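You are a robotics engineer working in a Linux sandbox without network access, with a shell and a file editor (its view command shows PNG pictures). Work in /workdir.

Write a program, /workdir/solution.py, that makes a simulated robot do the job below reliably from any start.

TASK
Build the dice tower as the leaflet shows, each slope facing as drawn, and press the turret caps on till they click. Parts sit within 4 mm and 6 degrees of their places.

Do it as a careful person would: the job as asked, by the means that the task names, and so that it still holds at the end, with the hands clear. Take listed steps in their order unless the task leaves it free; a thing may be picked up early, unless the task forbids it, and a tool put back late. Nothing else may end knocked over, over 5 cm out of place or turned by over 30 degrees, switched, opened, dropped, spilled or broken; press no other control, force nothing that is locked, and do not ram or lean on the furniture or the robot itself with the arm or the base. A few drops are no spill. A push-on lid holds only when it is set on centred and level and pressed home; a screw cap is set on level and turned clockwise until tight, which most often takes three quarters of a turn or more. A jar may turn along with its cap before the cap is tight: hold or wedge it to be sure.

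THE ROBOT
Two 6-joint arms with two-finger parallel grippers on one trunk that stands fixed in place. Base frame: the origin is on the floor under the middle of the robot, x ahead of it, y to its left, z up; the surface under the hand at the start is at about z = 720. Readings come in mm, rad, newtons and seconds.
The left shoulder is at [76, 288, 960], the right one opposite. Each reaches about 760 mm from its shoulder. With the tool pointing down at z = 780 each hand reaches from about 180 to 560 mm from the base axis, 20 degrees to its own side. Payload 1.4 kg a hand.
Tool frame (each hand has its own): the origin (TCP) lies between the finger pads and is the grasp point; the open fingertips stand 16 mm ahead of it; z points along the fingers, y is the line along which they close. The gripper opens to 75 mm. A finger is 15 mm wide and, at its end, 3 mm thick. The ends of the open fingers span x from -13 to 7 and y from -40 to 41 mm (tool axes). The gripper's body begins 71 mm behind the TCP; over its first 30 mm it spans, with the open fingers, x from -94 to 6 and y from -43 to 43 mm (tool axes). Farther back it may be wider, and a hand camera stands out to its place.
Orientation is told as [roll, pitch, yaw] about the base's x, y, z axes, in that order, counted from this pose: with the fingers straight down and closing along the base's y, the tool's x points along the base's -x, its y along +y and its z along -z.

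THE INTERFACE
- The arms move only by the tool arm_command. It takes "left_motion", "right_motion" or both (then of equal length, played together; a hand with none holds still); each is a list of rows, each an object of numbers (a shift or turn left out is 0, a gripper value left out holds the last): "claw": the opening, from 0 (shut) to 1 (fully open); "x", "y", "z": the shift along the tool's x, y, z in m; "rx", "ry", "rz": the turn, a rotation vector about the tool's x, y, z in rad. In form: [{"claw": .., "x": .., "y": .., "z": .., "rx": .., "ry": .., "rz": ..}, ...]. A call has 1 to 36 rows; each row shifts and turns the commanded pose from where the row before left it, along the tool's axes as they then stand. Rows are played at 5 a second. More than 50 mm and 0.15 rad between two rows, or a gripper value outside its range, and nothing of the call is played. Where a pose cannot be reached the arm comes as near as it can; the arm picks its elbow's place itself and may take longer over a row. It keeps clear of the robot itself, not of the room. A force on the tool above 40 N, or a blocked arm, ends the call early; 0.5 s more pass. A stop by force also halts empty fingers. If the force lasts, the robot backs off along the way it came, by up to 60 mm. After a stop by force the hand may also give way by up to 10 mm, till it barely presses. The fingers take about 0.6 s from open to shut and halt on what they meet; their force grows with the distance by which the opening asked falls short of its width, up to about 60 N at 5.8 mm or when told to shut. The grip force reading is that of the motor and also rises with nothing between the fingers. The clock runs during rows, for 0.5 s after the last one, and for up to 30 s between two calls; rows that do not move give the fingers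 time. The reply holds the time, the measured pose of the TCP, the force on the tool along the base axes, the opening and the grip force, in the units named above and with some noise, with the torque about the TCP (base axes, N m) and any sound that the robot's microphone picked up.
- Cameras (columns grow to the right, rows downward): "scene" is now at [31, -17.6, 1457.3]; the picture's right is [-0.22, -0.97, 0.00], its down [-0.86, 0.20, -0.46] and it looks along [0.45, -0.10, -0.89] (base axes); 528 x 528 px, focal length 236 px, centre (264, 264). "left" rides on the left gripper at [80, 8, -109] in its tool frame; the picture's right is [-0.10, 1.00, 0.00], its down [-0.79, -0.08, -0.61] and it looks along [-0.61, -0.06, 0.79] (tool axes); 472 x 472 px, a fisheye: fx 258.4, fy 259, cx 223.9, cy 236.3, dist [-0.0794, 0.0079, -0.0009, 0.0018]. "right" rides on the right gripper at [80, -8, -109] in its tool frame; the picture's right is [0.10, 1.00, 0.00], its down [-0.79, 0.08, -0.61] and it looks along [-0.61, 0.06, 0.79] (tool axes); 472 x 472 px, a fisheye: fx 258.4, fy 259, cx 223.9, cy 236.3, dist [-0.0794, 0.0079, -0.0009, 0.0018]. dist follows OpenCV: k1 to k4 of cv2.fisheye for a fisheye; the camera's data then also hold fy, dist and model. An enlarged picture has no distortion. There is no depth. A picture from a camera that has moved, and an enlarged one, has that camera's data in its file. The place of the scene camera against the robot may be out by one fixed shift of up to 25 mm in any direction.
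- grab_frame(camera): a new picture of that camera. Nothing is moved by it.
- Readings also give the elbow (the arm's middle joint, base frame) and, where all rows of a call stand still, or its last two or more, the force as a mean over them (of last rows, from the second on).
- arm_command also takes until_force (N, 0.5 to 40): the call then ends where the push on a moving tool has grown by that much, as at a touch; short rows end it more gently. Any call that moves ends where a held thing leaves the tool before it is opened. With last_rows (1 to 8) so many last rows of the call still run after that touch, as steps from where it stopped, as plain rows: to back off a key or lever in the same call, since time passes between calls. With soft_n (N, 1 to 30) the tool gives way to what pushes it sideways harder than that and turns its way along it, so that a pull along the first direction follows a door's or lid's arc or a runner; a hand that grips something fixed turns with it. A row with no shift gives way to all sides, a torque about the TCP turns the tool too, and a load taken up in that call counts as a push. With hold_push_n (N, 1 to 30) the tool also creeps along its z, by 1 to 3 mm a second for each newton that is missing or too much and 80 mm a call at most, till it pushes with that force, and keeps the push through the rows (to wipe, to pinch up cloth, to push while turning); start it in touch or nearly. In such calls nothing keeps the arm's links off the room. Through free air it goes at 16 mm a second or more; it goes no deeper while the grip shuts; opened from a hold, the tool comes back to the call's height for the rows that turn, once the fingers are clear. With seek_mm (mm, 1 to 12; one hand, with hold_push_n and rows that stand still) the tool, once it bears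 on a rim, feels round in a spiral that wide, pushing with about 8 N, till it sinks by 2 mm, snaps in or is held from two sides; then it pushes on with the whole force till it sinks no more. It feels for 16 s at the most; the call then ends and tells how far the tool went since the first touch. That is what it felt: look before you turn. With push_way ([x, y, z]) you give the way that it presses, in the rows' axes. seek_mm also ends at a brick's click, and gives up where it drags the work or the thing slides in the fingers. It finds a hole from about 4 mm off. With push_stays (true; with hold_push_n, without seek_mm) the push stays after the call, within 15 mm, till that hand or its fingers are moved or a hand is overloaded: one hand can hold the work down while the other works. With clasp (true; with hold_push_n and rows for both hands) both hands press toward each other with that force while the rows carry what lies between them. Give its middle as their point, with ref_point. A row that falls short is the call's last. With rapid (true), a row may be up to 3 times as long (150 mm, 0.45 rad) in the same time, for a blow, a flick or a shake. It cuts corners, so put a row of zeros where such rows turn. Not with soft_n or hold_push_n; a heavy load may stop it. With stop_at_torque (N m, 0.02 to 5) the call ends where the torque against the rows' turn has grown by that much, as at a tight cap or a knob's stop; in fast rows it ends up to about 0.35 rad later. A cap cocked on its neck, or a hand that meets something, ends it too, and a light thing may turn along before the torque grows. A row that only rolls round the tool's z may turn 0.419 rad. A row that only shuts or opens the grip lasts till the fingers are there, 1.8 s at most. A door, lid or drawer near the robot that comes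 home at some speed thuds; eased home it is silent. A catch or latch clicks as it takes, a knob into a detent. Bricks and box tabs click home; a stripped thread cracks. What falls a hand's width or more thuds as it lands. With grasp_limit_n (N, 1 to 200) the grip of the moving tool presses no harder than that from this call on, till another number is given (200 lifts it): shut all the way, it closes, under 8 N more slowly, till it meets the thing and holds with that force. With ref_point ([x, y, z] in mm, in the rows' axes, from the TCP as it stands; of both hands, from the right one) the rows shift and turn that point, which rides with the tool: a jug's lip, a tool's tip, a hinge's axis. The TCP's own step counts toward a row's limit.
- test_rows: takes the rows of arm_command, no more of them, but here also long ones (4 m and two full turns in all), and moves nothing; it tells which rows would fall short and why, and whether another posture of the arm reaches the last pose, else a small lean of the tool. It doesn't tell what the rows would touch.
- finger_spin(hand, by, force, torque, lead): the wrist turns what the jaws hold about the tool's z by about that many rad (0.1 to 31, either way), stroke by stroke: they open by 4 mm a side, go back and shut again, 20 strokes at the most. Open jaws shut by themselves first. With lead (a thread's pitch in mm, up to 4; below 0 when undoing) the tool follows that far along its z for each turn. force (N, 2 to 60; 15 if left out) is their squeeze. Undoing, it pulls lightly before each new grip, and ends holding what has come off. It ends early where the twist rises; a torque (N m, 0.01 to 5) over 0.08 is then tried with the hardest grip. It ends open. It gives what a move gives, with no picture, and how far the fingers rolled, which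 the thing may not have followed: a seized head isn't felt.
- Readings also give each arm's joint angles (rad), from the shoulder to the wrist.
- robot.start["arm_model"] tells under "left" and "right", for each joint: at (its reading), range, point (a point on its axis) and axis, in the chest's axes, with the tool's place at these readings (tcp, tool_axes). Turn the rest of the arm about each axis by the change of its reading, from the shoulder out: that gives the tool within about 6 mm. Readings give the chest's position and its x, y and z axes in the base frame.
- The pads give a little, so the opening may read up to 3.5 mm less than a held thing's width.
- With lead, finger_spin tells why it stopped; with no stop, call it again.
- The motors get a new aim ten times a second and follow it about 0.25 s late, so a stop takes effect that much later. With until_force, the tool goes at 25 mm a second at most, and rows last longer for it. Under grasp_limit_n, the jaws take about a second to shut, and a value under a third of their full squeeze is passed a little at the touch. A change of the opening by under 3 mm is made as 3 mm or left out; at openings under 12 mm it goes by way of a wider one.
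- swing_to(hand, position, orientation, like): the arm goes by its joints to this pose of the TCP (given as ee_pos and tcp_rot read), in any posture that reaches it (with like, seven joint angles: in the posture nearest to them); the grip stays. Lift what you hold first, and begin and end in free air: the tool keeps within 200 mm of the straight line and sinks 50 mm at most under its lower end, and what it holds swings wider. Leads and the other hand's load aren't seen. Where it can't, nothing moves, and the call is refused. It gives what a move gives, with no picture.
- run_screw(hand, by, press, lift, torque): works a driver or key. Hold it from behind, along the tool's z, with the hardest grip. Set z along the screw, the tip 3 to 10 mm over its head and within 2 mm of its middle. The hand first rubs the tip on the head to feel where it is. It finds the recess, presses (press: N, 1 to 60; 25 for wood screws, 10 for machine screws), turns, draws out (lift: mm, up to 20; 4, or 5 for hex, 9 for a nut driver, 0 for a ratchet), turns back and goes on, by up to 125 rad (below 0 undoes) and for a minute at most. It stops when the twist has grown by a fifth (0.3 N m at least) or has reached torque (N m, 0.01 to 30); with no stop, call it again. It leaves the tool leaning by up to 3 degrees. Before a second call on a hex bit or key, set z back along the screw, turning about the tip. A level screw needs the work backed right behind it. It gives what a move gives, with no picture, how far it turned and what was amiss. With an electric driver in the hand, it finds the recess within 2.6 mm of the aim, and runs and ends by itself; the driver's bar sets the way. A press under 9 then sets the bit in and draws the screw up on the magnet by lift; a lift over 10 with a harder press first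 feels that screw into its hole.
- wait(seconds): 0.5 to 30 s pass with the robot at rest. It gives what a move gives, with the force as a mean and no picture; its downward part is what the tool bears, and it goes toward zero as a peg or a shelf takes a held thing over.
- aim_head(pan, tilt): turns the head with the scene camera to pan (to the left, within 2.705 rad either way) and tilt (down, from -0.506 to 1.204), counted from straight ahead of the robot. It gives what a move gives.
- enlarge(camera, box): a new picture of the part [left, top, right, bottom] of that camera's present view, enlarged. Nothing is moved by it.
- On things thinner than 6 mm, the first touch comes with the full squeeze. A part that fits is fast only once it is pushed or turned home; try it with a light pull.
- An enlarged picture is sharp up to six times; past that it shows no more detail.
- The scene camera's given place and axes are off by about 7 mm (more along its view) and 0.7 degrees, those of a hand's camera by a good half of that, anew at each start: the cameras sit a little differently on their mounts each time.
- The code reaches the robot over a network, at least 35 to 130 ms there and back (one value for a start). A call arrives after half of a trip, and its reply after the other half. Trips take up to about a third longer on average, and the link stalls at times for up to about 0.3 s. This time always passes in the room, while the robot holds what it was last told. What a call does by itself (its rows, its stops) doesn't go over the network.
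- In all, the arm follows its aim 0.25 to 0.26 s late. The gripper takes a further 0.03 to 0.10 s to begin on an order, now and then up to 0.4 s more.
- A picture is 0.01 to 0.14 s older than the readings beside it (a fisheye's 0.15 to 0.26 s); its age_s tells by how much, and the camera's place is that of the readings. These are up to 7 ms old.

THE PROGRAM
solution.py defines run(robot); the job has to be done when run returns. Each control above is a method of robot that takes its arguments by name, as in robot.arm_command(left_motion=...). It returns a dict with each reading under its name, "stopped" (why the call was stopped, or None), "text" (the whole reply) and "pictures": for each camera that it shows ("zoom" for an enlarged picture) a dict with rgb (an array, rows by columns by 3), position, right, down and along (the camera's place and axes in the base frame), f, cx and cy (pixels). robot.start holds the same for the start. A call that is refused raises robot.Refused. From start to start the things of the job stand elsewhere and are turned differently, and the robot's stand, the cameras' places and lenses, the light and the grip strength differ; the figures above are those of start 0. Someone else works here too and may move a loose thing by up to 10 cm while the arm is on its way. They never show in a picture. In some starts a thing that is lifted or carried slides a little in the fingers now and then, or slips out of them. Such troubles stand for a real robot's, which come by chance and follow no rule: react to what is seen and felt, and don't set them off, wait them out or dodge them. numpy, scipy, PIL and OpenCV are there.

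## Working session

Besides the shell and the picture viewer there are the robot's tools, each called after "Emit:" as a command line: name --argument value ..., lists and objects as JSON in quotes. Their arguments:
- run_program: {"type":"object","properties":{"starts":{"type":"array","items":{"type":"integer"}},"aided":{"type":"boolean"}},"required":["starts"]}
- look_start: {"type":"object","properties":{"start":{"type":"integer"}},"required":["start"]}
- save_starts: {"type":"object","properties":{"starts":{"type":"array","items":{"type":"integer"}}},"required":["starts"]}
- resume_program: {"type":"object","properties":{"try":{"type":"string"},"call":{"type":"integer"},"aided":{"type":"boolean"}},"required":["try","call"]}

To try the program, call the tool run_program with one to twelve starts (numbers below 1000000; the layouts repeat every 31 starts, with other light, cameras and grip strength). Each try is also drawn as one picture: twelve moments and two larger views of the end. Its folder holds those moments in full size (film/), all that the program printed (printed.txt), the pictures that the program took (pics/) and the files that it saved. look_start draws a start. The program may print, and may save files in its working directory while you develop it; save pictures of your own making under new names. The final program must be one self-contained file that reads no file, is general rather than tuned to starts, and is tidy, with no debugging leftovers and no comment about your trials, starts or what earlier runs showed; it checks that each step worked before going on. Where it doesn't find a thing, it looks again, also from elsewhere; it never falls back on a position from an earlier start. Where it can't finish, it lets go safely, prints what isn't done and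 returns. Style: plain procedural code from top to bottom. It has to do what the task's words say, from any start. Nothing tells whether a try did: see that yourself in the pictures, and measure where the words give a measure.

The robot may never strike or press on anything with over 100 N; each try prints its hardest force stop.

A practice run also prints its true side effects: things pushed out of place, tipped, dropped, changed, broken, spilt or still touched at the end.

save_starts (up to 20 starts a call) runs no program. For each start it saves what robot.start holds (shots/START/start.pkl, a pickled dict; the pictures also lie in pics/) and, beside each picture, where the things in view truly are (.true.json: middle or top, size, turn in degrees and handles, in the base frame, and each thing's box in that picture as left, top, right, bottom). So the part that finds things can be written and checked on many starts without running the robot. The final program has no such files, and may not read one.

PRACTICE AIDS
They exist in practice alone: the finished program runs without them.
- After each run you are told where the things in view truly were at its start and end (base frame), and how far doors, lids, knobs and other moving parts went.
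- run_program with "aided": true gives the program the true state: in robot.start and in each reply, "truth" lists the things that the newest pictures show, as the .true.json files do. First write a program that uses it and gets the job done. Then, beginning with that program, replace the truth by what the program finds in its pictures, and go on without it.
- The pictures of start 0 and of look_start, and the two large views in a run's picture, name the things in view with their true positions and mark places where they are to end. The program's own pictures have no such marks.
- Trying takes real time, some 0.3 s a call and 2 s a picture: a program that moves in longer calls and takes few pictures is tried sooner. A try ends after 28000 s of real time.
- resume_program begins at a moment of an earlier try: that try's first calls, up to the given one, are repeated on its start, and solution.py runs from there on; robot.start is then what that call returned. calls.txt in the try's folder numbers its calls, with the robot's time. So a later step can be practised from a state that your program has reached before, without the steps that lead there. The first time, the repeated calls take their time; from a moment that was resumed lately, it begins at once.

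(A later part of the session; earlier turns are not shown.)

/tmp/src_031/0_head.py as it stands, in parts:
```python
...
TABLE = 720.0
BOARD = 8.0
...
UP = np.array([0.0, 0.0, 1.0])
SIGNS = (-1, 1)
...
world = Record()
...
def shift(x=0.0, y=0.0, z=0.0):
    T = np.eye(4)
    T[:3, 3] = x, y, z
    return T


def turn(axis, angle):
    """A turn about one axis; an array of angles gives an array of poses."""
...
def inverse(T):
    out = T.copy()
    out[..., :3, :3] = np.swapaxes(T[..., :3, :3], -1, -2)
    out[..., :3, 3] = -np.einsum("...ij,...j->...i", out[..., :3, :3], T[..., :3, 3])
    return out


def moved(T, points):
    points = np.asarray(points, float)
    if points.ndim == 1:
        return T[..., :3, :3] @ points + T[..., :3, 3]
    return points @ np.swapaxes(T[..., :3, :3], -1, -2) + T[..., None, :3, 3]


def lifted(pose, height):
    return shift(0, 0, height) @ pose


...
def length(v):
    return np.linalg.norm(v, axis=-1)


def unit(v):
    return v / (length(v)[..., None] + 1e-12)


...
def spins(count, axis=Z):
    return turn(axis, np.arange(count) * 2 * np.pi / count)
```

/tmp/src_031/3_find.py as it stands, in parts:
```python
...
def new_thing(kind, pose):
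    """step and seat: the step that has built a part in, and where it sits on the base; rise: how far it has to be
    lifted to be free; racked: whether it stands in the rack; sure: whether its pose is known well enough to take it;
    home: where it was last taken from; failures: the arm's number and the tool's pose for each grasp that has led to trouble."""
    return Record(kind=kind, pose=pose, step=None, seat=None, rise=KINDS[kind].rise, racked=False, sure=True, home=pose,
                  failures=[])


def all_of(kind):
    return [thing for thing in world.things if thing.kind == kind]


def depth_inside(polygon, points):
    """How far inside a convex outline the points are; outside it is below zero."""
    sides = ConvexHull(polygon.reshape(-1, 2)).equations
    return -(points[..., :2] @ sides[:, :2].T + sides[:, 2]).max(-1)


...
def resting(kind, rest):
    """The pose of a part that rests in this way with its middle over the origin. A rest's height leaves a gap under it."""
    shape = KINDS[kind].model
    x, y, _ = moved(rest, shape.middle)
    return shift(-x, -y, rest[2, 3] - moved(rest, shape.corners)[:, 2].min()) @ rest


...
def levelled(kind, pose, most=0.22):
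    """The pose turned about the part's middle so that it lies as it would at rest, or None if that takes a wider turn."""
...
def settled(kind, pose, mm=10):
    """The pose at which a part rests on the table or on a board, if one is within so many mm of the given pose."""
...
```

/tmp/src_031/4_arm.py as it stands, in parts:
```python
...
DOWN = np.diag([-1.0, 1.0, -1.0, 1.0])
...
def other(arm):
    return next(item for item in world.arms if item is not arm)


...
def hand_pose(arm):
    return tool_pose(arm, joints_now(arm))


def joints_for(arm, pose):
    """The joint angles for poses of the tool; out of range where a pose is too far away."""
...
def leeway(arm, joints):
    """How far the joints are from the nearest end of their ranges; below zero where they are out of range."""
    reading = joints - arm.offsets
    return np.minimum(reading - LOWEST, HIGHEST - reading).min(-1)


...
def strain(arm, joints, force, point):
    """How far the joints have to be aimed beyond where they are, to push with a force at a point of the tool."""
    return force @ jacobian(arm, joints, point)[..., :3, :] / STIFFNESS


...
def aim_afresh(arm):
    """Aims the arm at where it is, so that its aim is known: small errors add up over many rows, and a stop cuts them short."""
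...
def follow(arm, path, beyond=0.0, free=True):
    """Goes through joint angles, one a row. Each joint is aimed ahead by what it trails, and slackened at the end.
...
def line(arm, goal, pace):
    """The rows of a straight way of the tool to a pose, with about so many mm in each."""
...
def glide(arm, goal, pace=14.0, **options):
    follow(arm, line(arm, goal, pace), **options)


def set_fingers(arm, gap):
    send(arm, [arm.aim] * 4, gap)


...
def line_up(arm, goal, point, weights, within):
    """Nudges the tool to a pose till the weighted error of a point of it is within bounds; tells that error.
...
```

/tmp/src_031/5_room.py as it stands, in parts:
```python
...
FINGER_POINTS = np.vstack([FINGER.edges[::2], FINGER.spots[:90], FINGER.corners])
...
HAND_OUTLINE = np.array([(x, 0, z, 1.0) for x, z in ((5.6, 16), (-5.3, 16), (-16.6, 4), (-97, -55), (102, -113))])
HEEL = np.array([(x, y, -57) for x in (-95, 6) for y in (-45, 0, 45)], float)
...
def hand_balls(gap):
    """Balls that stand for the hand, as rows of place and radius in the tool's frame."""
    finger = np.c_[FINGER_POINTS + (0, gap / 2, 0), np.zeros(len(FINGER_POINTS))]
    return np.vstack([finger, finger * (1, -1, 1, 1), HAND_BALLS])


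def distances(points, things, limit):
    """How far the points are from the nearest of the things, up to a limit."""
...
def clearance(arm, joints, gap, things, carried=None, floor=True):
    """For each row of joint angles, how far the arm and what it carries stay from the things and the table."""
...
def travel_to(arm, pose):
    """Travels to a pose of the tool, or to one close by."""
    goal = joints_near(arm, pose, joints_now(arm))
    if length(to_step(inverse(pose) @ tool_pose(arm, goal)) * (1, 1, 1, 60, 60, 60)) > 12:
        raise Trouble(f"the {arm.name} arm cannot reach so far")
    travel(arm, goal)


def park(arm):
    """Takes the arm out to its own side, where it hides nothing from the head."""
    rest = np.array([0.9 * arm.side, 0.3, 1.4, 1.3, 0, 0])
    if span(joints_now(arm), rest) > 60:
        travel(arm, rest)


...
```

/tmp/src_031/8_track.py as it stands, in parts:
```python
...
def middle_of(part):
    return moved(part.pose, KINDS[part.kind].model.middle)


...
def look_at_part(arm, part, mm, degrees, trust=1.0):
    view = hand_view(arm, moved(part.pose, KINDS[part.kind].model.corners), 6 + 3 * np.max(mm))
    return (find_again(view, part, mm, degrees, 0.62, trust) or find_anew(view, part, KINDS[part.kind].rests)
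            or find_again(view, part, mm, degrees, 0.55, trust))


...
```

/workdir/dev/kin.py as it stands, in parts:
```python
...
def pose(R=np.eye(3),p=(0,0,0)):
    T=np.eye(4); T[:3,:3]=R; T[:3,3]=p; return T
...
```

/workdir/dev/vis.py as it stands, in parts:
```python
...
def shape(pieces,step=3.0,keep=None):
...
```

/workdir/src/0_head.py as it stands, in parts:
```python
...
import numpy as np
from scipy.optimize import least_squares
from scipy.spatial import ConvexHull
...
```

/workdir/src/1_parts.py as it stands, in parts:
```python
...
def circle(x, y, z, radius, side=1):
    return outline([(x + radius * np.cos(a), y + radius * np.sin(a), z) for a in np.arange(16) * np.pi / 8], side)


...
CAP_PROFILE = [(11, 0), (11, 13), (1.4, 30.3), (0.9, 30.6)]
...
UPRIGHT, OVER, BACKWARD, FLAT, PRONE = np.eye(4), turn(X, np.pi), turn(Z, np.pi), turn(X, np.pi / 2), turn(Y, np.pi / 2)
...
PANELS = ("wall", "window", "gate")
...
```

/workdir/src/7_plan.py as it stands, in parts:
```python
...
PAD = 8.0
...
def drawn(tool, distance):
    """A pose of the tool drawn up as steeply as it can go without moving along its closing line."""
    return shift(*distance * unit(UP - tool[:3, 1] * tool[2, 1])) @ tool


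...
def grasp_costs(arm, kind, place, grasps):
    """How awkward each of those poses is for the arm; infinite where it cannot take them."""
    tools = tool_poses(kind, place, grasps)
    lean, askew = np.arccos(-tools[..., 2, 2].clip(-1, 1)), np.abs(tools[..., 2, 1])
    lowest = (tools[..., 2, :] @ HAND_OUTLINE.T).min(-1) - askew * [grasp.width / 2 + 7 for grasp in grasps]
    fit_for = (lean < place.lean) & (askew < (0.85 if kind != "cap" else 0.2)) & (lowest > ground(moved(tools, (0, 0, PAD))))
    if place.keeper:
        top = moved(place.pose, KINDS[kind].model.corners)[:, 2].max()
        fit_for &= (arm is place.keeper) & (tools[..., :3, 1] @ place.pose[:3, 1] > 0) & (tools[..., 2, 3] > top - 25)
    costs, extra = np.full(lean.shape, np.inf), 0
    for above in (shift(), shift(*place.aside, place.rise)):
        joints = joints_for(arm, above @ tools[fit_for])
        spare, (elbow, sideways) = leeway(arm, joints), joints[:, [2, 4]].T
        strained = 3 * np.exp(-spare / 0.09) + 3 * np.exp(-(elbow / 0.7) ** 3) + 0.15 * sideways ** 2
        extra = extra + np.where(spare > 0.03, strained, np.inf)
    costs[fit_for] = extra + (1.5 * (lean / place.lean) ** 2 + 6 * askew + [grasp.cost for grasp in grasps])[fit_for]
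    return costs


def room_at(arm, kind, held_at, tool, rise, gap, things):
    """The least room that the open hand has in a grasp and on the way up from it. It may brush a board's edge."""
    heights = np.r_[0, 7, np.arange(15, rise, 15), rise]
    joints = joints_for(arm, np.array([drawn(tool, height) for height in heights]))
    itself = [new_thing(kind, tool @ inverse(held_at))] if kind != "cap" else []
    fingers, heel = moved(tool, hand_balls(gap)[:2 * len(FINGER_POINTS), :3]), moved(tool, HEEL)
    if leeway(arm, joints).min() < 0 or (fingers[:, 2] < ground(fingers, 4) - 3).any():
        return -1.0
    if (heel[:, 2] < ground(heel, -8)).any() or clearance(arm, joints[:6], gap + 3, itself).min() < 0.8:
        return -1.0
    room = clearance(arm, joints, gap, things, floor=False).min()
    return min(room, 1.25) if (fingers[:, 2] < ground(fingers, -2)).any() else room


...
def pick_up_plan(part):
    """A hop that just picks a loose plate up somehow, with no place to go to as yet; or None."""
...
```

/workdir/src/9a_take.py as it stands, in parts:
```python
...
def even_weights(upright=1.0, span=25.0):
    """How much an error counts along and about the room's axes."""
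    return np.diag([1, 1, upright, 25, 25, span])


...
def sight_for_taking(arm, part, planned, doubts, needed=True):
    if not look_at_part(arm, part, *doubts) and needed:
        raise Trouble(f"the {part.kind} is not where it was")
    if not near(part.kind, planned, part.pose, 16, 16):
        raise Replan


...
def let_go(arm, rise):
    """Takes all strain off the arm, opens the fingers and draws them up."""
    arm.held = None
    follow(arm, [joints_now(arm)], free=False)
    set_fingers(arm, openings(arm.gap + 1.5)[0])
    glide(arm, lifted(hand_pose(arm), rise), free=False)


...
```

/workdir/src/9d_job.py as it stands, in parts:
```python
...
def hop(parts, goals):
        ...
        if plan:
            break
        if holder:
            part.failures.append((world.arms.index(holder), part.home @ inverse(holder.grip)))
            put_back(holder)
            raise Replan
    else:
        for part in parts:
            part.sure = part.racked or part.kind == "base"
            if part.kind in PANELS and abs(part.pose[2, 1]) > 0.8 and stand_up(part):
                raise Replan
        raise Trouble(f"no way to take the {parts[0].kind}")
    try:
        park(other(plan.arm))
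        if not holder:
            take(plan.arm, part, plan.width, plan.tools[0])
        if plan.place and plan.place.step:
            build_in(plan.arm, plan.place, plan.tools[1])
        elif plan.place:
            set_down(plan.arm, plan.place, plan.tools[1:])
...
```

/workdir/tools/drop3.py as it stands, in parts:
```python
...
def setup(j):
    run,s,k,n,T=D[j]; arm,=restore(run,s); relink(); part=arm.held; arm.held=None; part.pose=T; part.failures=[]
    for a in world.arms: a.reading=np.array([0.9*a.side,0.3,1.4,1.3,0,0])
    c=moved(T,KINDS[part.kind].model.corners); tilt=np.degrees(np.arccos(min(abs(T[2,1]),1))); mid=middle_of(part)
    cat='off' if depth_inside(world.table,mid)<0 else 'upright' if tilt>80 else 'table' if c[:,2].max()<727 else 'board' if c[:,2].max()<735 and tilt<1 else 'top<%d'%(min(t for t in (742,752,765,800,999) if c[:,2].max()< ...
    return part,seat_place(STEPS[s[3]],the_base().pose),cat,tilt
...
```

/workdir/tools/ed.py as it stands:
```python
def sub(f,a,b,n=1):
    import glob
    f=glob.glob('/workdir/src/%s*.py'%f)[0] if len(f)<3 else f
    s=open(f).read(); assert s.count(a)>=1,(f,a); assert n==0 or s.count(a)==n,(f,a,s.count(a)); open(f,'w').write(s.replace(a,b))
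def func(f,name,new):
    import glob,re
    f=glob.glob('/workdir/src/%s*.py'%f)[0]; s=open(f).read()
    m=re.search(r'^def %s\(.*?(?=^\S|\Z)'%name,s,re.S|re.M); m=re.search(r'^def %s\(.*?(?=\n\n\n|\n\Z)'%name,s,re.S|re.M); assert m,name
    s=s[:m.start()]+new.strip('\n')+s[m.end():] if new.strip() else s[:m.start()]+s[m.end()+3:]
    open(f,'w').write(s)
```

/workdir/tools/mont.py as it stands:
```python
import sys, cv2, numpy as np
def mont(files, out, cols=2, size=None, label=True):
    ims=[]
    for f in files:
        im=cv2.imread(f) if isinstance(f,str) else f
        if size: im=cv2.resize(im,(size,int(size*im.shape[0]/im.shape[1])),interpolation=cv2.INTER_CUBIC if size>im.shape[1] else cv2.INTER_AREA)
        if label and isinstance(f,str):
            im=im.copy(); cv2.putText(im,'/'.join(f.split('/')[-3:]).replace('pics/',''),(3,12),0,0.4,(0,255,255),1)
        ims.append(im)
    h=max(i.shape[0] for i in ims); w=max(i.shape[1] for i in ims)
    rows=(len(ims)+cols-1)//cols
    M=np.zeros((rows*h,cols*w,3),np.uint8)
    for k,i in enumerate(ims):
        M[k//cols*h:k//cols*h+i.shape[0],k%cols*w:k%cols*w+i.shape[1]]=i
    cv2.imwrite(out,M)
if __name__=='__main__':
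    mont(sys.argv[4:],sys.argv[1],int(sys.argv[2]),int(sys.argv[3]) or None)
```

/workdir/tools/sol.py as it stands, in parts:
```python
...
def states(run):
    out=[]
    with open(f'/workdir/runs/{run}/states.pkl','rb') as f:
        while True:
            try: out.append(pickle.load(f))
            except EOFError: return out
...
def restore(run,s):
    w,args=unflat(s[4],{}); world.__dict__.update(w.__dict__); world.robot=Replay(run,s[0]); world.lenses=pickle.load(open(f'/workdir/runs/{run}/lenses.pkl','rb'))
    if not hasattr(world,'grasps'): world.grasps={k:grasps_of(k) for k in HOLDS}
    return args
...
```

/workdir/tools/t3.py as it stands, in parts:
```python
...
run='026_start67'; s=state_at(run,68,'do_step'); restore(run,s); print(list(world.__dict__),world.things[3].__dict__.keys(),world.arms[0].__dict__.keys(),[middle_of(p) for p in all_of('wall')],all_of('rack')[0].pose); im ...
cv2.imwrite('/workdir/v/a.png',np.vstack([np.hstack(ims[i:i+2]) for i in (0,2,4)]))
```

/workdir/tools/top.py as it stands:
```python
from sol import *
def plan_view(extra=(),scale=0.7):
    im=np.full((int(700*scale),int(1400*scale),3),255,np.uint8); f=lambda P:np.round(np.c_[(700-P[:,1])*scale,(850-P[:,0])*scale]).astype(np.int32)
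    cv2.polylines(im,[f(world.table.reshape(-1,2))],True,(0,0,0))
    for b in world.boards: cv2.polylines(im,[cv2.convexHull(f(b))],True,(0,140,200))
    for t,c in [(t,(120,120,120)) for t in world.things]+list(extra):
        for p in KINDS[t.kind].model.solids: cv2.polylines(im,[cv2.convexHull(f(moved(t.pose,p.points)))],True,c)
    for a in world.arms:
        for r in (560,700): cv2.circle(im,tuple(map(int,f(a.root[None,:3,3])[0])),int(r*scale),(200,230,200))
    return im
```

```bash
cd /workdir; grep -n "def " src/3_find.py; sed -n '/^def map_table/,/^def take_stock/p' src/3_find.py | head -90; sed -n '/^def depth_inside/,/^def resting/p' src/3_find.py | head -40; cat tools/drop3.py
```

```text
16:def paint_likeness():
28:def colour_numbers(rgb):
33:def likeness(view, points, paints):
39:def paint_numbers(names):
43:def colour_match(views, thing, screens):
54:def map_table(view):
62:    def patches(mask, least):
84:def new_thing(kind, pose):
92:def all_of(kind):
96:def depth_inside(polygon, points):
102:def ground(points, inset=0):
110:def resting(kind, rest):
117:def scan(view, kind, rest, places, step, screens):
126:    def template(points, facing, fewest, most):
137:    def lookup(points, offsets):
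159:def candidates(view, kind, rest, places, step, screens, most):
176:def untwisted(kind, pose, before):
181:def refine(views, kind, pose, mm, degrees, screens=(), axes=np.eye(4)):
190:def near(kind, a, b, mm, degrees):
199:def possible(kind, pose, things, mm=8):
207:def any_rests(kind):
215:def box_distances(points, pose, boxes):
221:def as_screens(things):
225:def identify(views, kind, pose, mm, degrees, screens=(), colour_share=0.6, trust=0.0):
239:def levelled(kind, pose, most=0.22):
251:def settled(kind, pose, mm=10):
263:def other_readings(eye, kind, pose):
276:def find_parts(view, kind, wanted, rests, known, good=0.55, unsure=2.0):
305:def take_stock(view, rack):
def map_table(view):
    """Notes the outlines of the table and of the boards on it, and where the leaflet stands."""
    grid = np.stack(np.meshgrid(np.arange(170, 900, 4), np.arange(-700, 700, 4), [TABLE + 4], indexing="ij"), -1)[:, :, 0]
    u = np.round(pixels(view, moved(inverse(chained(view.chain)), grid))).astype(int).clip(0, view.size - 1)
    bright = view.rgb[u[..., 1], u[..., 0]].mean(-1)
    grey, wooden = (likeness(view, grid, PAINT_NUMBER[name]) for name in ("table", "board"))
    bright /= np.median(bright[grey > 0.3])

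    def patches(mask, least):
        mask = cv2.morphologyEx(mask.astype(np.uint8), cv2.MORPH_OPEN, np.ones((3, 3), np.uint8))
        _, labels, stats, _ = cv2.connectedComponentsWithStats(mask, connectivity=4)
        return [grid[labels == k][:, :2].astype(np.float32) for k in np.flatnonzero(stats[:, 4] > least) if k]

    world.table = cv2.convexHull(np.vstack(patches((grey > 0.1) & (bright > 0.68) & (bright < 1.4), 800)))
    world.boards = [moved(rack.pose, list(product((-40, 240), (-120, 120), [0])))[:, :2] for rack in all_of("rack")]
    if world.boards:
        wooden_top = (wooden > 0.3) & (depth_inside(world.table, grid) > 0) & (depth_inside(world.boards[0], grid) < -90)
        world.boards += [cv2.boxPoints(cv2.minAreaRect(patch)) for patch in patches(wooden_top, 800)]
    paper = patches((bright > 1.4) & (likeness(view, grid, PAINT_NUMBER["paper"]) > 0.1) & (grid[..., 0] > 560), 300)
    if paper:
        rim = cv2.convexHull(np.vstack(paper))[:, 0]
        sides = np.roll(rim, -1, 0) - rim
        k = sides[:, 1].argmin()
        pose = shift(*rim[k], TABLE) @ turn(Z, np.arctan2(sides[k, 0], -sides[k, 1]))
        local = moved(inverse(pose), np.c_[np.vstack(paper), np.zeros(sum(map(len, paper)))])
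        foot = local[local[:, 0] < 30, 1]
        pose = pose @ shift(0, (foot.min() + foot.max()) / 2)
        world.things = [thing for thing in world.things if thing.kind != "leaflet"] + [new_thing("leaflet", pose)]


def new_thing(kind, pose):
    """step and seat: the step that has built a part in, and where it sits on the base; rise: how far it has to be
    lifted to be free; racked: whether it stands in the rack; sure: whether its pose is known well enough to take it;
    home: where it was last taken from; failures: the arm's number and the tool's pose for each grasp that has led to trouble."""
    return Record(kind=kind, pose=pose, step=None, seat=None, rise=KINDS[kind].rise, racked=False, sure=True, home=pose,
                  failures=[])


def all_of(kind):
    return [thing for thing in world.things if thing.kind == kind]


def depth_inside(polygon, points):
    """How far inside a convex outline the points are; outside it is below zero."""
    sides = ConvexHull(polygon.reshape(-1, 2)).equations
    return -(points[..., :2] @ sides[:, :2].T + sides[:, 2]).max(-1)


def ground(points, inset=0):
    """The height of the table or board under the points, with the boards taken as smaller by an inset."""
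    on_board = np.zeros(np.shape(points)[:-1], bool)
    for board in world.boards:
        on_board |= depth_inside(board, points) > inset
    return TABLE + BOARD * on_board


def resting(kind, rest):
    """The pose of a part that rests in this way with its middle over the origin. A rest's height leaves a gap under it."""
    shape = KINDS[kind].model
    x, y, _ = moved(rest, shape.middle)
    return shift(-x, -y, rest[2, 3] - moved(rest, shape.corners)[:, 2].min()) @ rest


def scan(view, kind, rest, places, step, screens):
    """Tries a resting part at each place with every heading; gives the best score and pose for each place."""
    shape, camera, lying = KINDS[kind].model, chained(view.chain), resting(kind, rest)
    folds = KINDS[kind].folds if abs(rest[2, 2]) > 0.99 else 1
    count = int(np.ceil(6 * length(moved(lying, shape.corners)[:, :2]).max() / step / folds))
    poses = turn(Z, np.arange(count) * 2 * np.pi / folds / count) @ lying
    centre = places.mean(0)
    eyes = moved(inverse(shift(*centre) @ poses), camera[:3, 3])

    def template(points, facing, fewest, most):
        order = np.random.default_rng(0).permutation(len(points))
        i = order[np.argsort(~facing[:, order], axis=1, kind="stable")[:, :most]]
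        room = moved(poses, points[i]) + centre
        clear = np.take_along_axis(facing, i, 1).ravel() & ~hidden(shape.solids, eyes.repeat(i.shape[1], 0), points[i].reshape(-1, 3))
        for screen in screens:
            into = inverse(chained(screen.chain))
            clear &= ~hidden(screen.model.solids, moved(into, camera[:3, 3]), moved(into, room.reshape(-1, 3)))
        clear = clear.reshape(i.shape)
        return i, moved(inverse(camera), room).astype(np.float32), (clear / np.maximum(clear.sum(1, keepdims=True), fewest))

    def lookup(points, offsets):
        p = points[None] + offsets[:, None, None]
        scale = np.float32(view.f) / p[..., 2]
        return [(p[..., k] * scale + np.float32(view.centre[k] + 0.5)).astype(np.int32).clip(0, view.size[k] - 1) for k in (1, 0)]

    i, edges, edge_share = template(shape.edges, facing_edges(shape, eyes), 36, 110)
    way = pixels(view, edges + shape.along[i] @ np.swapaxes(poses[:, :3, :3], 1, 2) @ camera[:3, :3]) - pixels(view, edges)
def depth_inside(polygon, points):
    """How far inside a convex outline the points are; outside it is below zero."""
    sides = ConvexHull(polygon.reshape(-1, 2)).equations
    return -(points[..., :2] @ sides[:, :2].T + sides[:, 2]).max(-1)


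def ground(points, inset=0):
    """The height of the table or board under the points, with the boards taken as smaller by an inset."""
    on_board = np.zeros(np.shape(points)[:-1], bool)
    for board in world.boards:
        on_board |= depth_inside(board, points) > inset
    return TABLE + BOARD * on_board


def resting(kind, rest):
from phys import *
from multiprocessing import Pool
D=pickle.load(open('/tmp/drop_%s.pkl'%sys.argv[1],'rb'))
def setup(j):
    run,s,k,n,T=D[j]; arm,=restore(run,s); relink(); part=arm.held; arm.held=None; part.pose=T; part.failures=[]
    for a in world.arms: a.reading=np.array([0.9*a.side,0.3,1.4,1.3,0,0])
    c=moved(T,KINDS[part.kind].model.corners); tilt=np.degrees(np.arccos(min(abs(T[2,1]),1))); mid=middle_of(part)
    cat='off' if depth_inside(world.table,mid)<0 else 'upright' if tilt>80 else 'table' if c[:,2].max()<727 else 'board' if c[:,2].max()<735 and tilt<1 else 'top<%d'%(min(t for t in (742,752,765,800,999) if c[:,2].max()<t))
    return part,seat_place(STEPS[s[3]],the_base().pose),cat,tilt
def one(j):
    part,seat,cat,tilt=setup(j); t=time.time(); hops=0; res='loop'
    if cat in ('off','table'): return j,cat,tilt,'-',0,0
    for hops in range(7):
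        p=plan_for(part,[seat])
        if not p: res='none' if hops==0 else 'stuck'; break
        arm=p.arm
        if not arm.held: arm.held,arm.grip,arm.gap=part,squared(part.kind,inverse(p.tools[0])@part.pose),3.1 if part.kind in PANELS else p.width-1
        if p.place is seat: res='ok'; break
        tool=p.tools[0]
        if p.place and p.place.keeper: tool=p.tools[2]; arm.grip=inverse(tool)@p.place.pose
        part.pose=lifted(tool,55)@arm.grip
        if p.place and not p.place.keeper: arm.held=None; part.pose=p.place.pose
    return j,cat,tilt,res,hops,time.time()-t
if __name__=='__main__':
    R=Pool(2).map(one,range(0,len(D),int(sys.argv[2])),1); pickle.dump(R,open('/tmp/drop3.pkl','wb'))
    for cat in sorted({r[1] for r in R}):
        print(cat,{res:[f'{r[0]}:{r[2]:.0f}' if res!='ok' else r[4] for r in R if r[1]==cat and r[3]==res] for res in sorted({r[3] for r in R if r[1]==cat})})
    print(np.mean([r[3]=='ok' for r in R]),max(r[5] for r in R))
```

```bash
cd /workdir/tools; cat > over.py <<'E'
from sol import *
import sol
from multiprocessing import Pool
G=sol.__dict__
def ground(points, inset=0):
    on_board = np.zeros(np.shape(points)[:-1], bool)
    for board in world.boards:
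        on_board |= depth_inside(board, points) > inset
    return TABLE + BOARD * on_board - 40*(depth_inside(world.table,points)<-6)
G['ground']=ground
def go(st):
    run='031_start%d'%st
    s=[s for s in states(run) if s[2]=='do_step' and s[3]==7][0]; restore(run,s)
    for a in world.arms: a.reading=np.array([0.9*a.side,0.3,1.4,1.3,0,0])
    part=all_of('wall')[0]; part.racked=False; out=[]
    for y in (-620,-520,-120,0,100):
        xs=np.arange(150,400.); x=xs[(depth_inside(world.table,np.c_[xs,0*xs+y])>14).argmax()]
        row='%d y %d x %d:'%(st,y,x)
        for h in (0,30,60,90,135):
            part.pose=shift(x,y,TABLE)@turn(Z,np.radians(h))@resting('wall',FLAT)
            p=pick_up_plan(part)
            if p:
                g=inverse(part.pose)@p.tools[0]
                row+=' [%s sl %d w %.0f]'%(p.arm.name[0],np.degrees(np.arccos(abs(g[1,1]))),p.width)
            else: row+=' -'
        out.append(row)
    return out
for r in Pool(2).map(go,(20,21,22,23),1): print(*r,sep='\n')
E
time python3 over.py
```

```text
20 y -620 x 225: [r sl 32 w 19] [r sl 31 w 20] [r sl 39 w 24] [r sl 37 w 23] [r sl 34 w 22]
20 y -520 x 225: [r sl 36 w 16] [r sl 39 w 15] [r sl 36 w 23] [r sl 35 w 22] [r sl 34 w 20]
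20 y -120 x 225: - - - - -
20 y 0 x 225: - - - - -
20 y 100 x 225: - - - - -
21 y -620 x 326: [r sl 35 w 22] [r sl 34 w 21] [r sl 37 w 23] [r sl 33 w 20] [r sl 35 w 22]
21 y -520 x 324: [r sl 34 w 20] - [r sl 35 w 22] [r sl 36 w 22] [r sl 36 w 23]
21 y -120 x 320: - [l sl 37 w 17] - - -
21 y 0 x 319: - - - - -
21 y 100 x 318: - - - - -
22 y -620 x 301: [r sl 32 w 20] [r sl 31 w 20] [r sl 37 w 24] [r sl 33 w 21] [r sl 35 w 22]
22 y -520 x 296: [r sl 31 w 19] [r sl 38 w 18] [r sl 35 w 22] [r sl 37 w 23] [r sl 32 w 19]
22 y -120 x 280: - - - - -
22 y 0 x 275: - - - - -
22 y 100 x 271: - - - - -
23 y -620 x 292: [r sl 34 w 21] [r sl 31 w 20] [r sl 33 w 21] [r sl 35 w 23] [r sl 34 w 22]
23 y -520 x 290: [r sl 34 w 19] - [r sl 39 w 23] [r sl 36 w 23] [r sl 33 w 20]
23 y -120 x 281: - - - - -
23 y 0 x 278: - - - - -
23 y 100 x 276: - - - - -
real	2m48.122s
user	4m51.346s
sys	0m0.786s
```

```bash
cd /workdir; cp src/9b_flat.py /tmp/9b_tip.py; cp src/9b_flat.py dev/9b_tip_old.py; cat > src/9b_flat.py <<'E'


# ---------------------------------------------------------------- sliding what cannot be taken where it lies

TIPS = np.array([0, 0, 16.0])
FACE = np.array(list(product(np.linspace(-40, 40, 9), [0], np.linspace(0, 133, 14))))
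PRESSES = (spins(24)[:, None] @ DOWN @ turn(Y, np.arange(-0.9, 0.9, 0.15)) @ shift(*-TIPS)).reshape(-1, 4, 4)


def can_drag(part, arm, gap, start, way):
    """Whether an arm can come down to a pose of the tool, shift it and rise, touching nothing but the part."""
    tools = np.array([shift(*way * share) @ start for share in np.linspace(0, 1, int(length(way) / 25) + 2)])
    joints = joints_for(arm, np.r_[tools, lifted(tools[[0, -1]], 50)])
    return (leeway(arm, joints).min() > 0.04 and moved(start, np.r_[HEEL, HAND_OUTLINE[3:, :3]])[:, 2].min() > TABLE + BOARD
            and clearance(arm, joints, gap, others_than(part), floor=False).min() > 3)


def drag(part, arm, gap, start, way):
    """Bears on a part with the tool at a pose, and takes it along by a shift."""
    planned, aim = middle_of(part), shift(*way) @ start
    park(other(arm))
    set_fingers(arm, gap)
    travel_to(arm, lifted(start, 50))
    aim_afresh(arm)
    sight_for_taking(arm, part, part.pose, ((4, 4, 3), 3))
    start = shift(*middle_of(part) - planned) @ start
    glide(arm, lifted(start, 6))
    line_up(arm, lifted(start, 6), TIPS, even_weights(), 2.5)
    glide(arm, lifted(start, -2), 4, free=False)
    end = moved(hand_pose(arm), TIPS) + planned + way - middle_of(part)
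    for _ in range(3):
        path = np.array(line(arm, aim, 7))
        follow(arm, path, strain(arm, path, unit(way) - 3.5 * UP, TIPS), free=False)
        short = (end - moved(hand_pose(arm), TIPS)) * (1, 1, 0)
        if short @ unit(way) < 3:
            break
        aim = shift(*0.7 * short) @ aim
    let_go(arm, 50)
    part.pose = settled(part.kind, shift(*way - short) @ part.pose, 18)
    part.sure = look_at_part(arm, part, 6, 4)


def draw_nearer(part):
    """Rolls a cap that lies beyond any grasp toward the robot, under the back of a finger; tells whether it can."""
    top = moved(part.pose, (0, 0, 7)) + CAP_PROFILE[0][0] * UP
    arm = min(world.arms, key=lambda arm: length(top - arm.root[:3, 3]))
    out = (top - arm.root[:3, 3]) * (1, 1, 0)
    for beyond, lean, side in product((28, 20, 14), np.arange(0.8, 1.2, 0.04), SIGNS):
        tool = turn(Z, np.arctan2(out[1], out[0])) @ turn(Y, -lean) @ DOWN @ turn(Z, side * np.pi / 2)
        back = TIPS - (3, np.sign(tool[2, 1]) * (2.8 + beyond / 5), beyond)
        move = arm, 0, shift(*top) @ tool @ shift(*-back), -1.4 * beyond * unit(out)
        if length(out) > 550 and can_drag(part, *move):
            drag(part, *move)
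            return True
    return False


def sliding_tolls(part, here):
    """For each cell of the table's grid, how bad it is for a lying panel to pass there with its middle."""
    room, inward = distances(GRID + 10 * UP, others_than(part), 20), depth_inside(world.table, GRID)
    offsets = np.round((middle_of(part) - moved(part.pose, FACE))[:, :2] / CELL).astype(int)
    on_things, on_boards, close = (sum(np.roll(mask, offset, (0, 1)) for offset in offsets)
                                   for mask in (room < 2, ground(GRID, 1) > TABLE, (room < 16) | (ground(GRID, -16) > TABLE)))
    far = np.min([length((GRID - arm.root[:3, 3])[..., :2]) for arm in world.arms], 0)
    barred = (on_things > on_things[here] + 2) | (on_boards > 1.3 * on_boards[here] + 2) | (inward < min(15, inward[here]))
    return np.where(barred, np.inf, 1 + 5 * on_things + on_boards + close / 2 + (inward < 45) + (far - 620).clip(0) / 30)


def way_to_edge(part, tolls, here):
    """The cells that lead back to a lying panel from where it would jut over the table's edge and can be taken."""
    efforts = np.full(tolls.shape, np.inf)
    efforts[here] = 0
    for _ in range(sum(tolls.shape)):
        efforts = np.minimum(efforts, minimum_filter(efforts, 3) + tolls)
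    ends = [(i, j) for j, i in enumerate((depth_inside(world.table, GRID) > 15).argmax(0)) if j % 10 == 0]
    for end in sorted(ends, key=lambda end: efforts[end]):
        short = settled(part.kind, shift(*GRID[end] + (5, 0, 0) - middle_of(part)) @ levelled(part.kind, part.pose, 0.7))
        if 4 < efforts[end] < np.inf and pick_up_plan(new_thing(part.kind, short), part):
            cells = [end]
            while cells[-1] != here:
                around = [(cells[-1][0] + i, cells[-1][1] + j) for i, j in product((0, -1, 1), repeat=2)]
                cells.append(min(around, key=lambda cell: efforts[cell]))
            return cells
    return []


def drag_for(part, way):
    """The easiest way for the fingertips to slide a lying panel by a shift, or None."""
    for off in ((0, 0, 0), (25, 0, 0), (-25, 0, 0), (0, 25, 0), (0, -25, 0)):
        normal = part.pose[:3, 1] / part.pose[2, 1]
        spot = middle_of(part) + off + (2 - normal @ off) * UP
        starts, options = shift(*spot) @ PRESSES, []
        for arm in world.arms:
            spare = np.minimum(*(leeway(arm, joints_for(arm, tools)) for tools in (starts, shift(*way) @ starts)))
            options += zip(starts[:, 2, 2] - spare.clip(max=0.5), [(arm, 14, start, way) for start in starts])
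        for _, move in sorted(options, key=lambda option: option[0]):
            if depth_inside(world.table, np.array([spot, spot + way])).min() > 32 and can_drag(part, *move):
                return move
    return None


def slide_to_edge(part):
    """A panel is wider than the fingers open, so one that lies flat has to jut over the table's edge to be taken.

    Slides it along one straight stretch of the way there; tells whether it can.
    """
    here = np.unravel_index(length(GRID - middle_of(part)).argmin(), GRID.shape[:2])
    tolls = sliding_tolls(part, here)
    cells = way_to_edge(part, tolls, here)
    for k in range(0, len(cells) - 1, 5):
        straight = np.linspace(cells[k], here, len(cells) - k).round().astype(int)
        if tolls[tuple(straight.T)].sum() < 5 + sum(tolls[cell] + 0.2 for cell in cells[k:]):
            move = drag_for(part, np.r_[GRID[cells[k]][:2], ground(GRID[cells[k]]) + 2] - middle_of(part))
            if move:
                drag(part, *move)
                return True
    return False


def slide_free(part):
    """Moves a part that cannot be taken toward where it can; tells whether there is such a move."""
    if part.kind in PANELS and abs(part.pose[2, 1]) > 0.8:
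        return slide_to_edge(part)
    return part.kind == "cap" and draw_nearer(part)
E
cat > /tmp/e.py <<'E'
import sys; sys.path.insert(0,'/workdir/tools')
from ed import *
sub('0','from scipy.optimize','from scipy.ndimage import minimum_filter\nfrom scipy.optimize')
s=open('/workdir/src/3_find.py').read()
a=s.index('def map_table'); b=s.index('def new_thing')
body=s[a:b].replace('''    grid = np.stack(np.meshgrid(np.arange(170, 900, 4), np.arange(-700, 700, 4), [TABLE + 4], indexing="ij"), -1)[:, :, 0]\n''','').replace('grid','GRID')
s=s[:a]+'''CELL = 4
GRID = np.stack(np.meshgrid(np.arange(170, 900, CELL), np.arange(-700, 700, CELL), [TABLE + 4], indexing="ij"), -1)[:, :, 0]


'''+body+s[b:]
open('/workdir/src/3_find.py','w').write(s)
sub('3','''def depth_inside(''','''def others_than(part):
    return [thing for thing in world.things if thing is not part]


def depth_inside(''')
sub('3','''def resting(kind''','''def finger_ground(points, inset=0):
    """The same for a finger, which may dip down beside the table."""
    return ground(points, inset) - 40 * (depth_inside(world.table, points) < -6)


def resting(kind''')
sub('7','(lowest > ground(moved(tools, (0, 0, PAD))))','(lowest > finger_ground(moved(tools, (0, 0, PAD))))')
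sub('7','fingers[:, 2] < ground(fingers, 4) - 3','fingers[:, 2] < finger_ground(fingers, 4) - 3')
sub('7','fingers[:, 2] < ground(fingers, -2)','fingers[:, 2] < finger_ground(fingers, -2)')
sub('9d','''            part.sure = part.racked or part.kind == "base"
            if part.kind in PANELS and abs(part.pose[2, 1]) > 0.8 and stand_up(part):
                raise Replan
''','''            part.sure = part.racked or part.kind == "base"
            if slide_free(part):
                raise Replan
''')
E
python3 /tmp/e.py; grep -n "for thing in world.things if thing is not part\]" src/*.py; sed -n '/^def possible/,/^def box_dist/p;/^def levelled/,/^def take_stock/p' src/3_find.py
```

```text
src/3_find.py:100:    return [thing for thing in world.things if thing is not part]
src/7_plan.py:152:    things = [thing for thing in world.things if thing is not part]
src/7_plan.py:214:    room = distances(rim, [thing for thing in world.things if thing is not part], 100).min(1)
def possible(kind, pose, things, mm=8):
    """Whether a part can lie so, give or take some mm: not sunk in the ground or in one of the things, and not afloat."""
    points = moved(pose, np.vstack([KINDS[kind].model.spots[:150], KINDS[kind].model.corners]))
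    height = (points[:, 2] - ground(points, 4)).min()
    gaps = np.array([box_distances(points, thing.pose, KINDS[thing.kind].model.boxes) for thing in things])
    return height > -mm and min(height, gaps.min()) < mm + 4 and (gaps[:, :150] < 1.5).mean(1).max() < 0.25 + 0.35 * (kind in PLATES)


def any_rests(kind):
    """The ways in which a fallen part may rest: level, on top of something, or leaning at any angle."""
    polars = np.arange(0.35, 3 if kind in ("crown", "cap") else 1.8, 0.35)
    leaning = [turn(Y, polar) @ spin for polar, count in zip(polars, np.round(18 * np.sin(polars)).astype(int))
               for spin in spins(count)[:count // KINDS[kind].folds + 1]]
    return [lifted(rest, height) for rest in KINDS[kind].rests for height in (0, 12, 25)] + leaning


def box_distances(points, pose, boxes):
def levelled(kind, pose, most=0.22):
    """The pose turned about the part's middle so that it lies as it would at rest, or None if that takes a wider turn."""
    if KINDS[kind].folds > 4:
        ups = [np.r_[unit(pose[2, :2]) * length(rest[2, :2]), rest[2, 2]] for rest in KINDS[kind].rests]
    else:
        ups = [(rest @ spin)[2, :3] for rest in KINDS[kind].rests for spin in spins(KINDS[kind].folds)]
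    up = pose[:3, :3] @ max(ups, key=lambda up: up @ pose[2, :3])
    middle, axis = moved(pose, KINDS[kind].model.middle), np.cross(up, UP)
    righting = from_step(np.r_[0, 0, 0, unit(axis) * np.arcsin(min(length(axis), 1))])
    return shift(*middle) @ righting @ shift(*-middle) @ pose if up[2] > np.cos(most) else None


def settled(kind, pose, mm=10):
    """The pose at which a part rests on the table or on a board, if one is within so many mm of the given pose."""
    level = levelled(kind, pose, min(mm / KINDS[kind].model.radius, 0.22))
    if level is None:
        return pose
    if KINDS[kind].folds > 4:
        level = level @ turn(Z, np.arctan2(level[2, 1], level[2, 0]))
    corners = moved(level, KINDS[kind].model.corners)
    drop = corners[:, 2].min() - ground(corners.mean(0))
    return shift(0, 0, -drop) @ level if abs(drop) < mm else pose


def other_readings(eye, kind, pose):
    """Poses that look the same from an eye: not sunk in the ground and, for a plate, also slanting the other way."""
    shape, poses = KINDS[kind].model, [pose]
    ray = unit(eye - moved(pose, shape.middle))
    if kind in PLATES:
        twin = pose @ shift(*shape.middle)
        twin[:3, :3] = (np.eye(3) - 2 * np.outer(ray, ray)) @ pose[:3, :3] * (1, -1, 1)
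        poses.append(twin @ shift(*-shape.middle))
    corners = moved(np.array(poses), shape.corners)
    depths = (ground(corners, 4) - corners[..., 2]).max(1).clip(0)
    return [shift(*ray * depth / max(ray[2], 0.3)) @ pose for pose, depth in zip(poses, depths)]


def find_parts(view, kind, wanted, rests, known, good=0.55, unsure=2.0):
    """Looks over the whole table for so many parts of a kind, besides the things that are known."""
    anyhow = len(rests) > len(KINDS[kind].rests)
    unsure, degrees, fineness = (2 * unsure, 6, 10) if anyhow else (unsure, 3, 14)
    step = np.clip(KINDS[kind].model.radius / fineness, 4, 9)
    places = np.stack(np.meshgrid(np.arange(160, 810, step), np.arange(-680, 680, step), [0.0]), -1).reshape(-1, 3)
    places[:, 2] = ground(places)
    local = moved(inverse(chained(view.chain)), places)
    pictured = (np.abs(pixels(view, local) / view.size - 0.5) < 0.5).all(1) & (local[:, 2] > 2 * KINDS[kind].model.radius)
    places = places[pictured & (depth_inside(world.table, places) > -15)]
    for leaflet in all_of("leaflet"):
        places = places[box_distances(places + UP, leaflet.pose, KINDS["leaflet"].model.boxes) > 0]
    screens, found = as_screens(known), []
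    tried = [item for rest in rests for item in candidates(view, kind, rest, places, step, screens, 3 * wanted + 2)]
    tried.sort(key=lambda item: -item[0])
    tried = [(score * 0.97 ** sum(near(kind, pose, better, 40, 181) for _, better in tried[:k]), pose)
             for k, (score, pose) in enumerate(tried[:150]) if score > 0.5 * tried[0][0]]
    fitted = [identify([view], kind, pose, (0.55 * step, 0.55 * step, unsure), degrees, screens)
              for _, pose in sorted(tried, key=lambda item: -item[0])[:4 * wanted + min(2 * len(rests), 40)]]
    if anyhow:
        fitted = [identify([view], kind, pose, 2, 4, screens)
                  for first, _ in fitted for pose in other_readings(chained(view.chain)[:3, 3], kind, first)]
    for pose, quality in sorted(fitted, key=lambda item: -item[1] - 0.05 * (levelled(kind, item[0], 0.08) is not None)):
        mirage = any(thing.kind == kind and near(kind, thing.pose, pose, 12, 12) for thing in world.mirages)
        if len(found) < wanted and quality > good and not mirage and possible(kind, pose, known + found, 3 * unsure):
            found.append(new_thing(kind, pose))
    return found


def take_stock(view, rack):
```

```bash
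cd /workdir; cat > /tmp/e.py <<'E'
import sys; sys.path.insert(0,'/workdir/tools')
from ed import *
sub('7','    things = [thing for thing in world.things if thing is not part]\n    costs','    things = others_than(part)\n    costs')
sub('7','distances(rim, [thing for thing in world.things if thing is not part], 100)','distances(rim, others_than(part), 100)')
sub('9b','''def way_to_edge(''','''def can_take_at(part, place):
    """Whether a panel could be taken if it lay flat with its middle at a place."""
    before = part.pose
    part.pose = settled(part.kind, shift(*place - middle_of(part)) @ levelled(part.kind, before, 0.7))
    plan = pick_up_plan(part)
    part.pose = before
    return plan is not None


def way_to_edge(''')
sub('9b','''        short = settled(part.kind, shift(*GRID[end] + (5, 0, 0) - middle_of(part)) @ levelled(part.kind, part.pose, 0.7))
        if 4 < efforts[end] < np.inf and pick_up_plan(new_thing(part.kind, short), part):''','''        if 4 < efforts[end] < np.inf and can_take_at(part, GRID[end] + (5, 0, 0)):''')
E
python3 /tmp/e.py; cd tools; cat > drop4.py <<'E'
import sys; sys.argv=['','wall']+sys.argv[1:]
from drop3 import *
import sol
from top import plan_view
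G=sol.__dict__; LOG=[]
def _drag(part,arm,gap,start,way):
    part.pose=settled(part.kind,levelled(part.kind,shift(*way)@part.pose,0.7),18); LOG.append('%s %s'%(arm.name[0],way[:2].round())); EX.append((new_thing(part.kind,part.pose),(0,160,0)))
G['drag']=_drag; EX=[]
def go(j):
    part,seat,cat,tilt=setup(j); t=time.time(); LOG.clear(); EX.clear(); EX.append((new_thing(part.kind,part.pose),(0,0,255)))
    if cat not in ('table','board','top<742') and j not in (154,160,64,122,56,58): return
    ok=False
    for _ in range(7):
        if pick_up_plan(part): ok=True; break
        if not slide_free(part): break
    return ok,'%d %s %s %s %s cpu %.0f'%(j,ok,cat,middle_of(EX[0][0]).round(),LOG,time.time()-t),cv2.putText(plan_view(EX,0.33),str(j),(5,15),0,.5,(0,0,0))
R=[r for r in Pool(2).map(go,eval(sys.argv[2]),1) if r]
for r in R:
    if not r[0] or len(sys.argv)>3: print(r[1])
print(sum(r[0] for r in R),len(R)); mont([r[2] for r in R if not r[0]][:15],'/workdir/v/a.png',3)
E
time python3 drop4.py 'range(0,len(D),2)' v
```

```text
10 False table [ 403. -238.  722.] [] cpu 20
20 False table [ 723. -418.  722.] [] cpu 12
26 False table [ 700. -152.  722.] [] cpu 6
28 False table [491.  52. 722.] [] cpu 9
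30 False top<742 [ 593. -520.  727.] [] cpu 34
32 False table [464. 106. 722.] [] cpu 8
34 False table [ 654. -172.  722.] [] cpu 9
36 False top<742 [ 634. -201.  727.] [] cpu 9
42 False table [639.  -4. 722.] [] cpu 8
46 False table [528. 147. 722.] [] cpu 10
52 False table [ 704. -428.  722.] [] cpu 14
54 False table [ 703. -265.  722.] [] cpu 13
56 False top<800 [ 534. -213.  749.] [] cpu 57
58 False top<800 [ 489. -203.  747.] [] cpu 65
60 False board [ 467. -483.  730.] [] cpu 29
64 False top<765 [ 532. -214.  748.] [] cpu 61
68 False table [610.   4. 722.] [] cpu 13
76 False table [378.  39. 722.] [] cpu 13
82 False table [562. -10. 722.] [] cpu 5
86 False top<742 [ 704. -413.  726.] [] cpu 6
88 False top<742 [ 320. -280.  727.] [] cpu 4
92 False top<742 [ 637. -259.  727.] [] cpu 25
96 False top<742 [ 582. -171.  728.] [] cpu 19
98 False top<742 [ 606. -169.  727.] [] cpu 17
122 False top<765 [ 537. -227.  747.] [] cpu 55
134 False table [ 692. -482.  722.] [] cpu 8
136 False table [ 608. -229.  722.] [] cpu 4
140 False table [ 603. -243.  722.] [] cpu 4
142 False top<742 [ 655. -496.  727.] [] cpu 6
148 False table [ 588. -408.  722.] [] cpu 12
152 False table [ 445. -250.  722.] [] cpu 14
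154 False top<752 [ 455. -293.  732.] [] cpu 23
158 False table [ 394. -647.  722.] [] cpu 17
160 False top<752 [ 499. -114.  737.] [] cpu 55
164 False top<742 [ 639. -389.  726.] [] cpu 14
0 35
real	6m0.700s
user	11m8.146s
sys	0m1.199s
```

```bash
cd /workdir/tools; cat > t6.py <<'E'
import sys; A=sys.argv[1:]; sys.argv=['','wall']
from drop3 import *
ims=[]
for j in map(int,A):
    part,seat,cat,tilt=setup(j)
    here = np.unravel_index(length(GRID - middle_of(part)).argmin(), GRID.shape[:2])
    tolls = sliding_tolls(part, here)
    cells=way_to_edge(part,tolls,here); print(j,here,tolls[here],len(cells),cells[:1])
    im=cv2.applyColorMap((np.log(tolls.clip(1,1000))*36).astype(np.uint8),cv2.COLORMAP_JET); im[np.isinf(tolls)]=0
    for c in cells: im[c]=255
    cv2.circle(im,(int(here[1]),int(here[0])),3,(255,255,255))
    ims.append(np.ascontiguousarray(im[::-1,::-1]))
    for k in range(0, len(cells) - 1, 15):
        straight = np.linspace(cells[k], here, len(cells) - k).round().astype(int)
        way=np.r_[GRID[cells[k]][:2], ground(GRID[cells[k]]) + 2] - middle_of(part)
        print(k,tolls[tuple(straight.T)].sum(), 5 + sum(tolls[cell] + 0.2 for cell in cells[k:]),way,drag_for(part,way) is not None)
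mont(ims,'/workdir/v/a.png',3)
E
python3 t6.py 158 134 54
```

```text
158 (np.int64(56), np.int64(13)) 1.5 0 []
134 (np.int64(130), np.int64(55)) 2.173663001174888 0 []
54 (np.int64(133), np.int64(109)) 1.7669517865950222 0 []
```

```bash
cd /workdir/tools; cat > t7.py <<'E'
import sys; A=sys.argv[1:]; sys.argv=['','wall']
from drop3 import *
for j in map(int,A):
    part,seat,cat,tilt=setup(j)
    here = np.unravel_index(length(GRID - middle_of(part)).argmin(), GRID.shape[:2])
    tolls = sliding_tolls(part, here)
    efforts = np.full(tolls.shape, np.inf); efforts[here] = 0
    for _ in range(sum(tolls.shape)): efforts = np.minimum(efforts, minimum_filter(efforts, 3) + tolls)
    ends = [(i, j) for j, i in enumerate((depth_inside(world.table, GRID) > 15).argmax(0)) if j % 10 == 0]
    print(part.pose)
    for e in ends[:6]: print(GRID[e],efforts[e],[can_take_at(part,GRID[e]+(d,0,0)) for d in (-4,0,5)])
E
python3 t7.py 158 134
```

```text
[[   0.31    0.     -0.95  457.47]
 [  -0.95   -0.     -0.31 -626.77]
 [  -0.      1.     -0.    722.  ]
 [   0.      0.      0.      1.  ]]
[ 170. -700.  724.] inf [False, False, False]
[ 206. -660.  724.] 55.0 [False, False, False]
[ 206. -620.  724.] 78.0 [False, False, False]
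[ 206. -580.  724.] inf [False, False, False]
[ 210. -540.  724.] inf [False, False, False]
[ 210. -500.  724.] inf [False, False, False]
[[   0.25    0.      0.97  627.22]
 [   0.97   -0.     -0.25 -465.52]
 [   0.      1.     -0.    722.  ]
 [   0.      0.      0.      1.  ]]
[ 170. -700.  724.] inf [False, False, False]
[ 302. -660.  724.] 224.85796498480403 [False, False, False]
[ 298. -620.  724.] 226.85796498480403 [False, False, False]
[ 298. -580.  724.] inf [False, False, False]
[ 298. -540.  724.] inf [False, False, False]
[ 298. -500.  724.] inf [False, False, False]
```

```bash
cd /workdir; cat > /tmp/e.py <<'E'
import sys; sys.path.insert(0,'/workdir/tools')
from ed import *
func('7','room_at','''def room_at(arm, kind, held_at, tool, rise, gap, things):
    """The least room that the open hand has in a grasp and on the way up from it. It may brush a board's edge."""
    heights = np.r_[0, 7, np.arange(15, rise, 15), rise]
    joints = joints_for(arm, np.array([drawn(tool, height) for height in heights]))
    itself = [new_thing(kind, tool @ inverse(held_at))] if kind != "cap" else []
    balls = hand_balls(gap + 3)
    hand, heel = moved(tool, balls[:, :3]) - balls[:, 3:] * UP, moved(tool, HEEL)
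    fingers = moved(tool, hand_balls(gap)[:2 * len(FINGER_POINTS), :3])
    if any((points[:, 2] < finger_ground(points, inset) - give).any()
           for points, inset, give in ((hand, 6, 0.7), (fingers, 4, 3), (heel, -8, 0))):
        return -1.0
    if leeway(arm, joints).min() < 0 or clearance(arm, joints[:6], gap + 3, itself, floor=False).min() < 0.8:
        return -1.0
    room = clearance(arm, joints, gap, things, floor=False).min()
    return min(room, 1.25) if (fingers[:, 2] < finger_ground(fingers, -2)).any() else room
''')
E
python3 /tmp/e.py; cd tools; python3 t7.py 158 134; python3 t6.py 158 134 54
```

```text
[[   0.31    0.     -0.95  457.47]
 [  -0.95   -0.     -0.31 -626.77]
 [  -0.      1.     -0.    722.  ]
 [   0.      0.      0.      1.  ]]
[ 170. -700.  724.] inf [False, False, False]
[ 206. -660.  724.] 55.0 [True, True, True]
[ 206. -620.  724.] 78.0 [True, True, True]
[ 206. -580.  724.] inf [True, True, True]
[ 210. -540.  724.] inf [True, True, True]
[ 210. -500.  724.] inf [True, True, True]
[[   0.25    0.      0.97  627.22]
 [   0.97   -0.     -0.25 -465.52]
 [   0.      1.     -0.    722.  ]
 [   0.      0.      0.      1.  ]]
[ 170. -700.  724.] inf [True, False, False]
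[ 302. -660.  724.] 224.85796498480403 [True, True, True]
[ 298. -620.  724.] 226.85796498480403 [True, True, True]
[ 298. -580.  724.] inf [True, True, True]
[ 298. -540.  724.] inf [True, True, True]
[ 298. -500.  724.] inf [True, True, True]
158 (np.int64(56), np.int64(13)) 1.5 48 [(np.int64(9), 10)]
0 76.0 71.10000000000007 [-188.16  -12.87    0.  ] True
15 39.0 45.10000000000001 [-128.16   -4.87    0.  ] True
30 22.5 27.099999999999994 [-68.16  -4.87   0.  ] True
45 3.5 9.1 [-8.16 -4.87  0.  ] True
134 (np.int64(130), np.int64(55)) 2.173663001174888 125 [(np.int64(33), 10)]
0 inf 257.031627985979 [-389.68 -178.11    0.  ] False
15 inf 232.03162798597901 [-329.68 -170.11    0.  ] False
30 inf 214.03162798597893 [-269.68 -170.11    0.  ] False
45 inf 196.0316279859789 [-209.68 -170.11    0.  ] False
60 inf 178.03162798597893 [-149.68 -170.11    0.  ] False
75 inf 157.9945052185697 [ -89.68 -162.11    0.  ] False
90 129.27722482847378 107.04532272480691 [ -29.68 -134.11    0.  ] False
105 49.839347039076465 58.09083913302146 [ -9.68 -74.11   0.  ] False
120 11.24583431329836 17.24583431329836 [ -1.68 -14.11   0.  ] True
54 (np.int64(133), np.int64(109)) 1.7669517865950222 163 [(np.int64(32), 10)]
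0 inf 280.77905711704045 [-404.55 -395.07    0.  ] False
15 inf 255.77905711704048 [-344.55 -387.07    0.  ] False
30 inf 237.77905711704042 [-284.55 -387.07    0.  ] False
45 inf 219.77905711704042 [-224.55 -387.07    0.  ] False
60 inf 201.7790571170404 [-164.55 -383.07    0.  ] False
75 inf 183.77905711704037 [-104.55 -323.07    0.  ] False
90 inf 159.30469174371044 [ -44.55 -287.07    0.  ] False
105 113.45818842201967 115.2254438729434 [  -4.55 -227.07    0.  ] False
120 76.9196854222381 77.49203647463409 [  -4.55 -167.07    0.  ] False
135 43.94033372925435 48.14405161366203 [ -12.55 -107.07    0.  ] False
150 19.191391642107146 24.65890595033063 [-16.55 -47.07   0.  ] True
```

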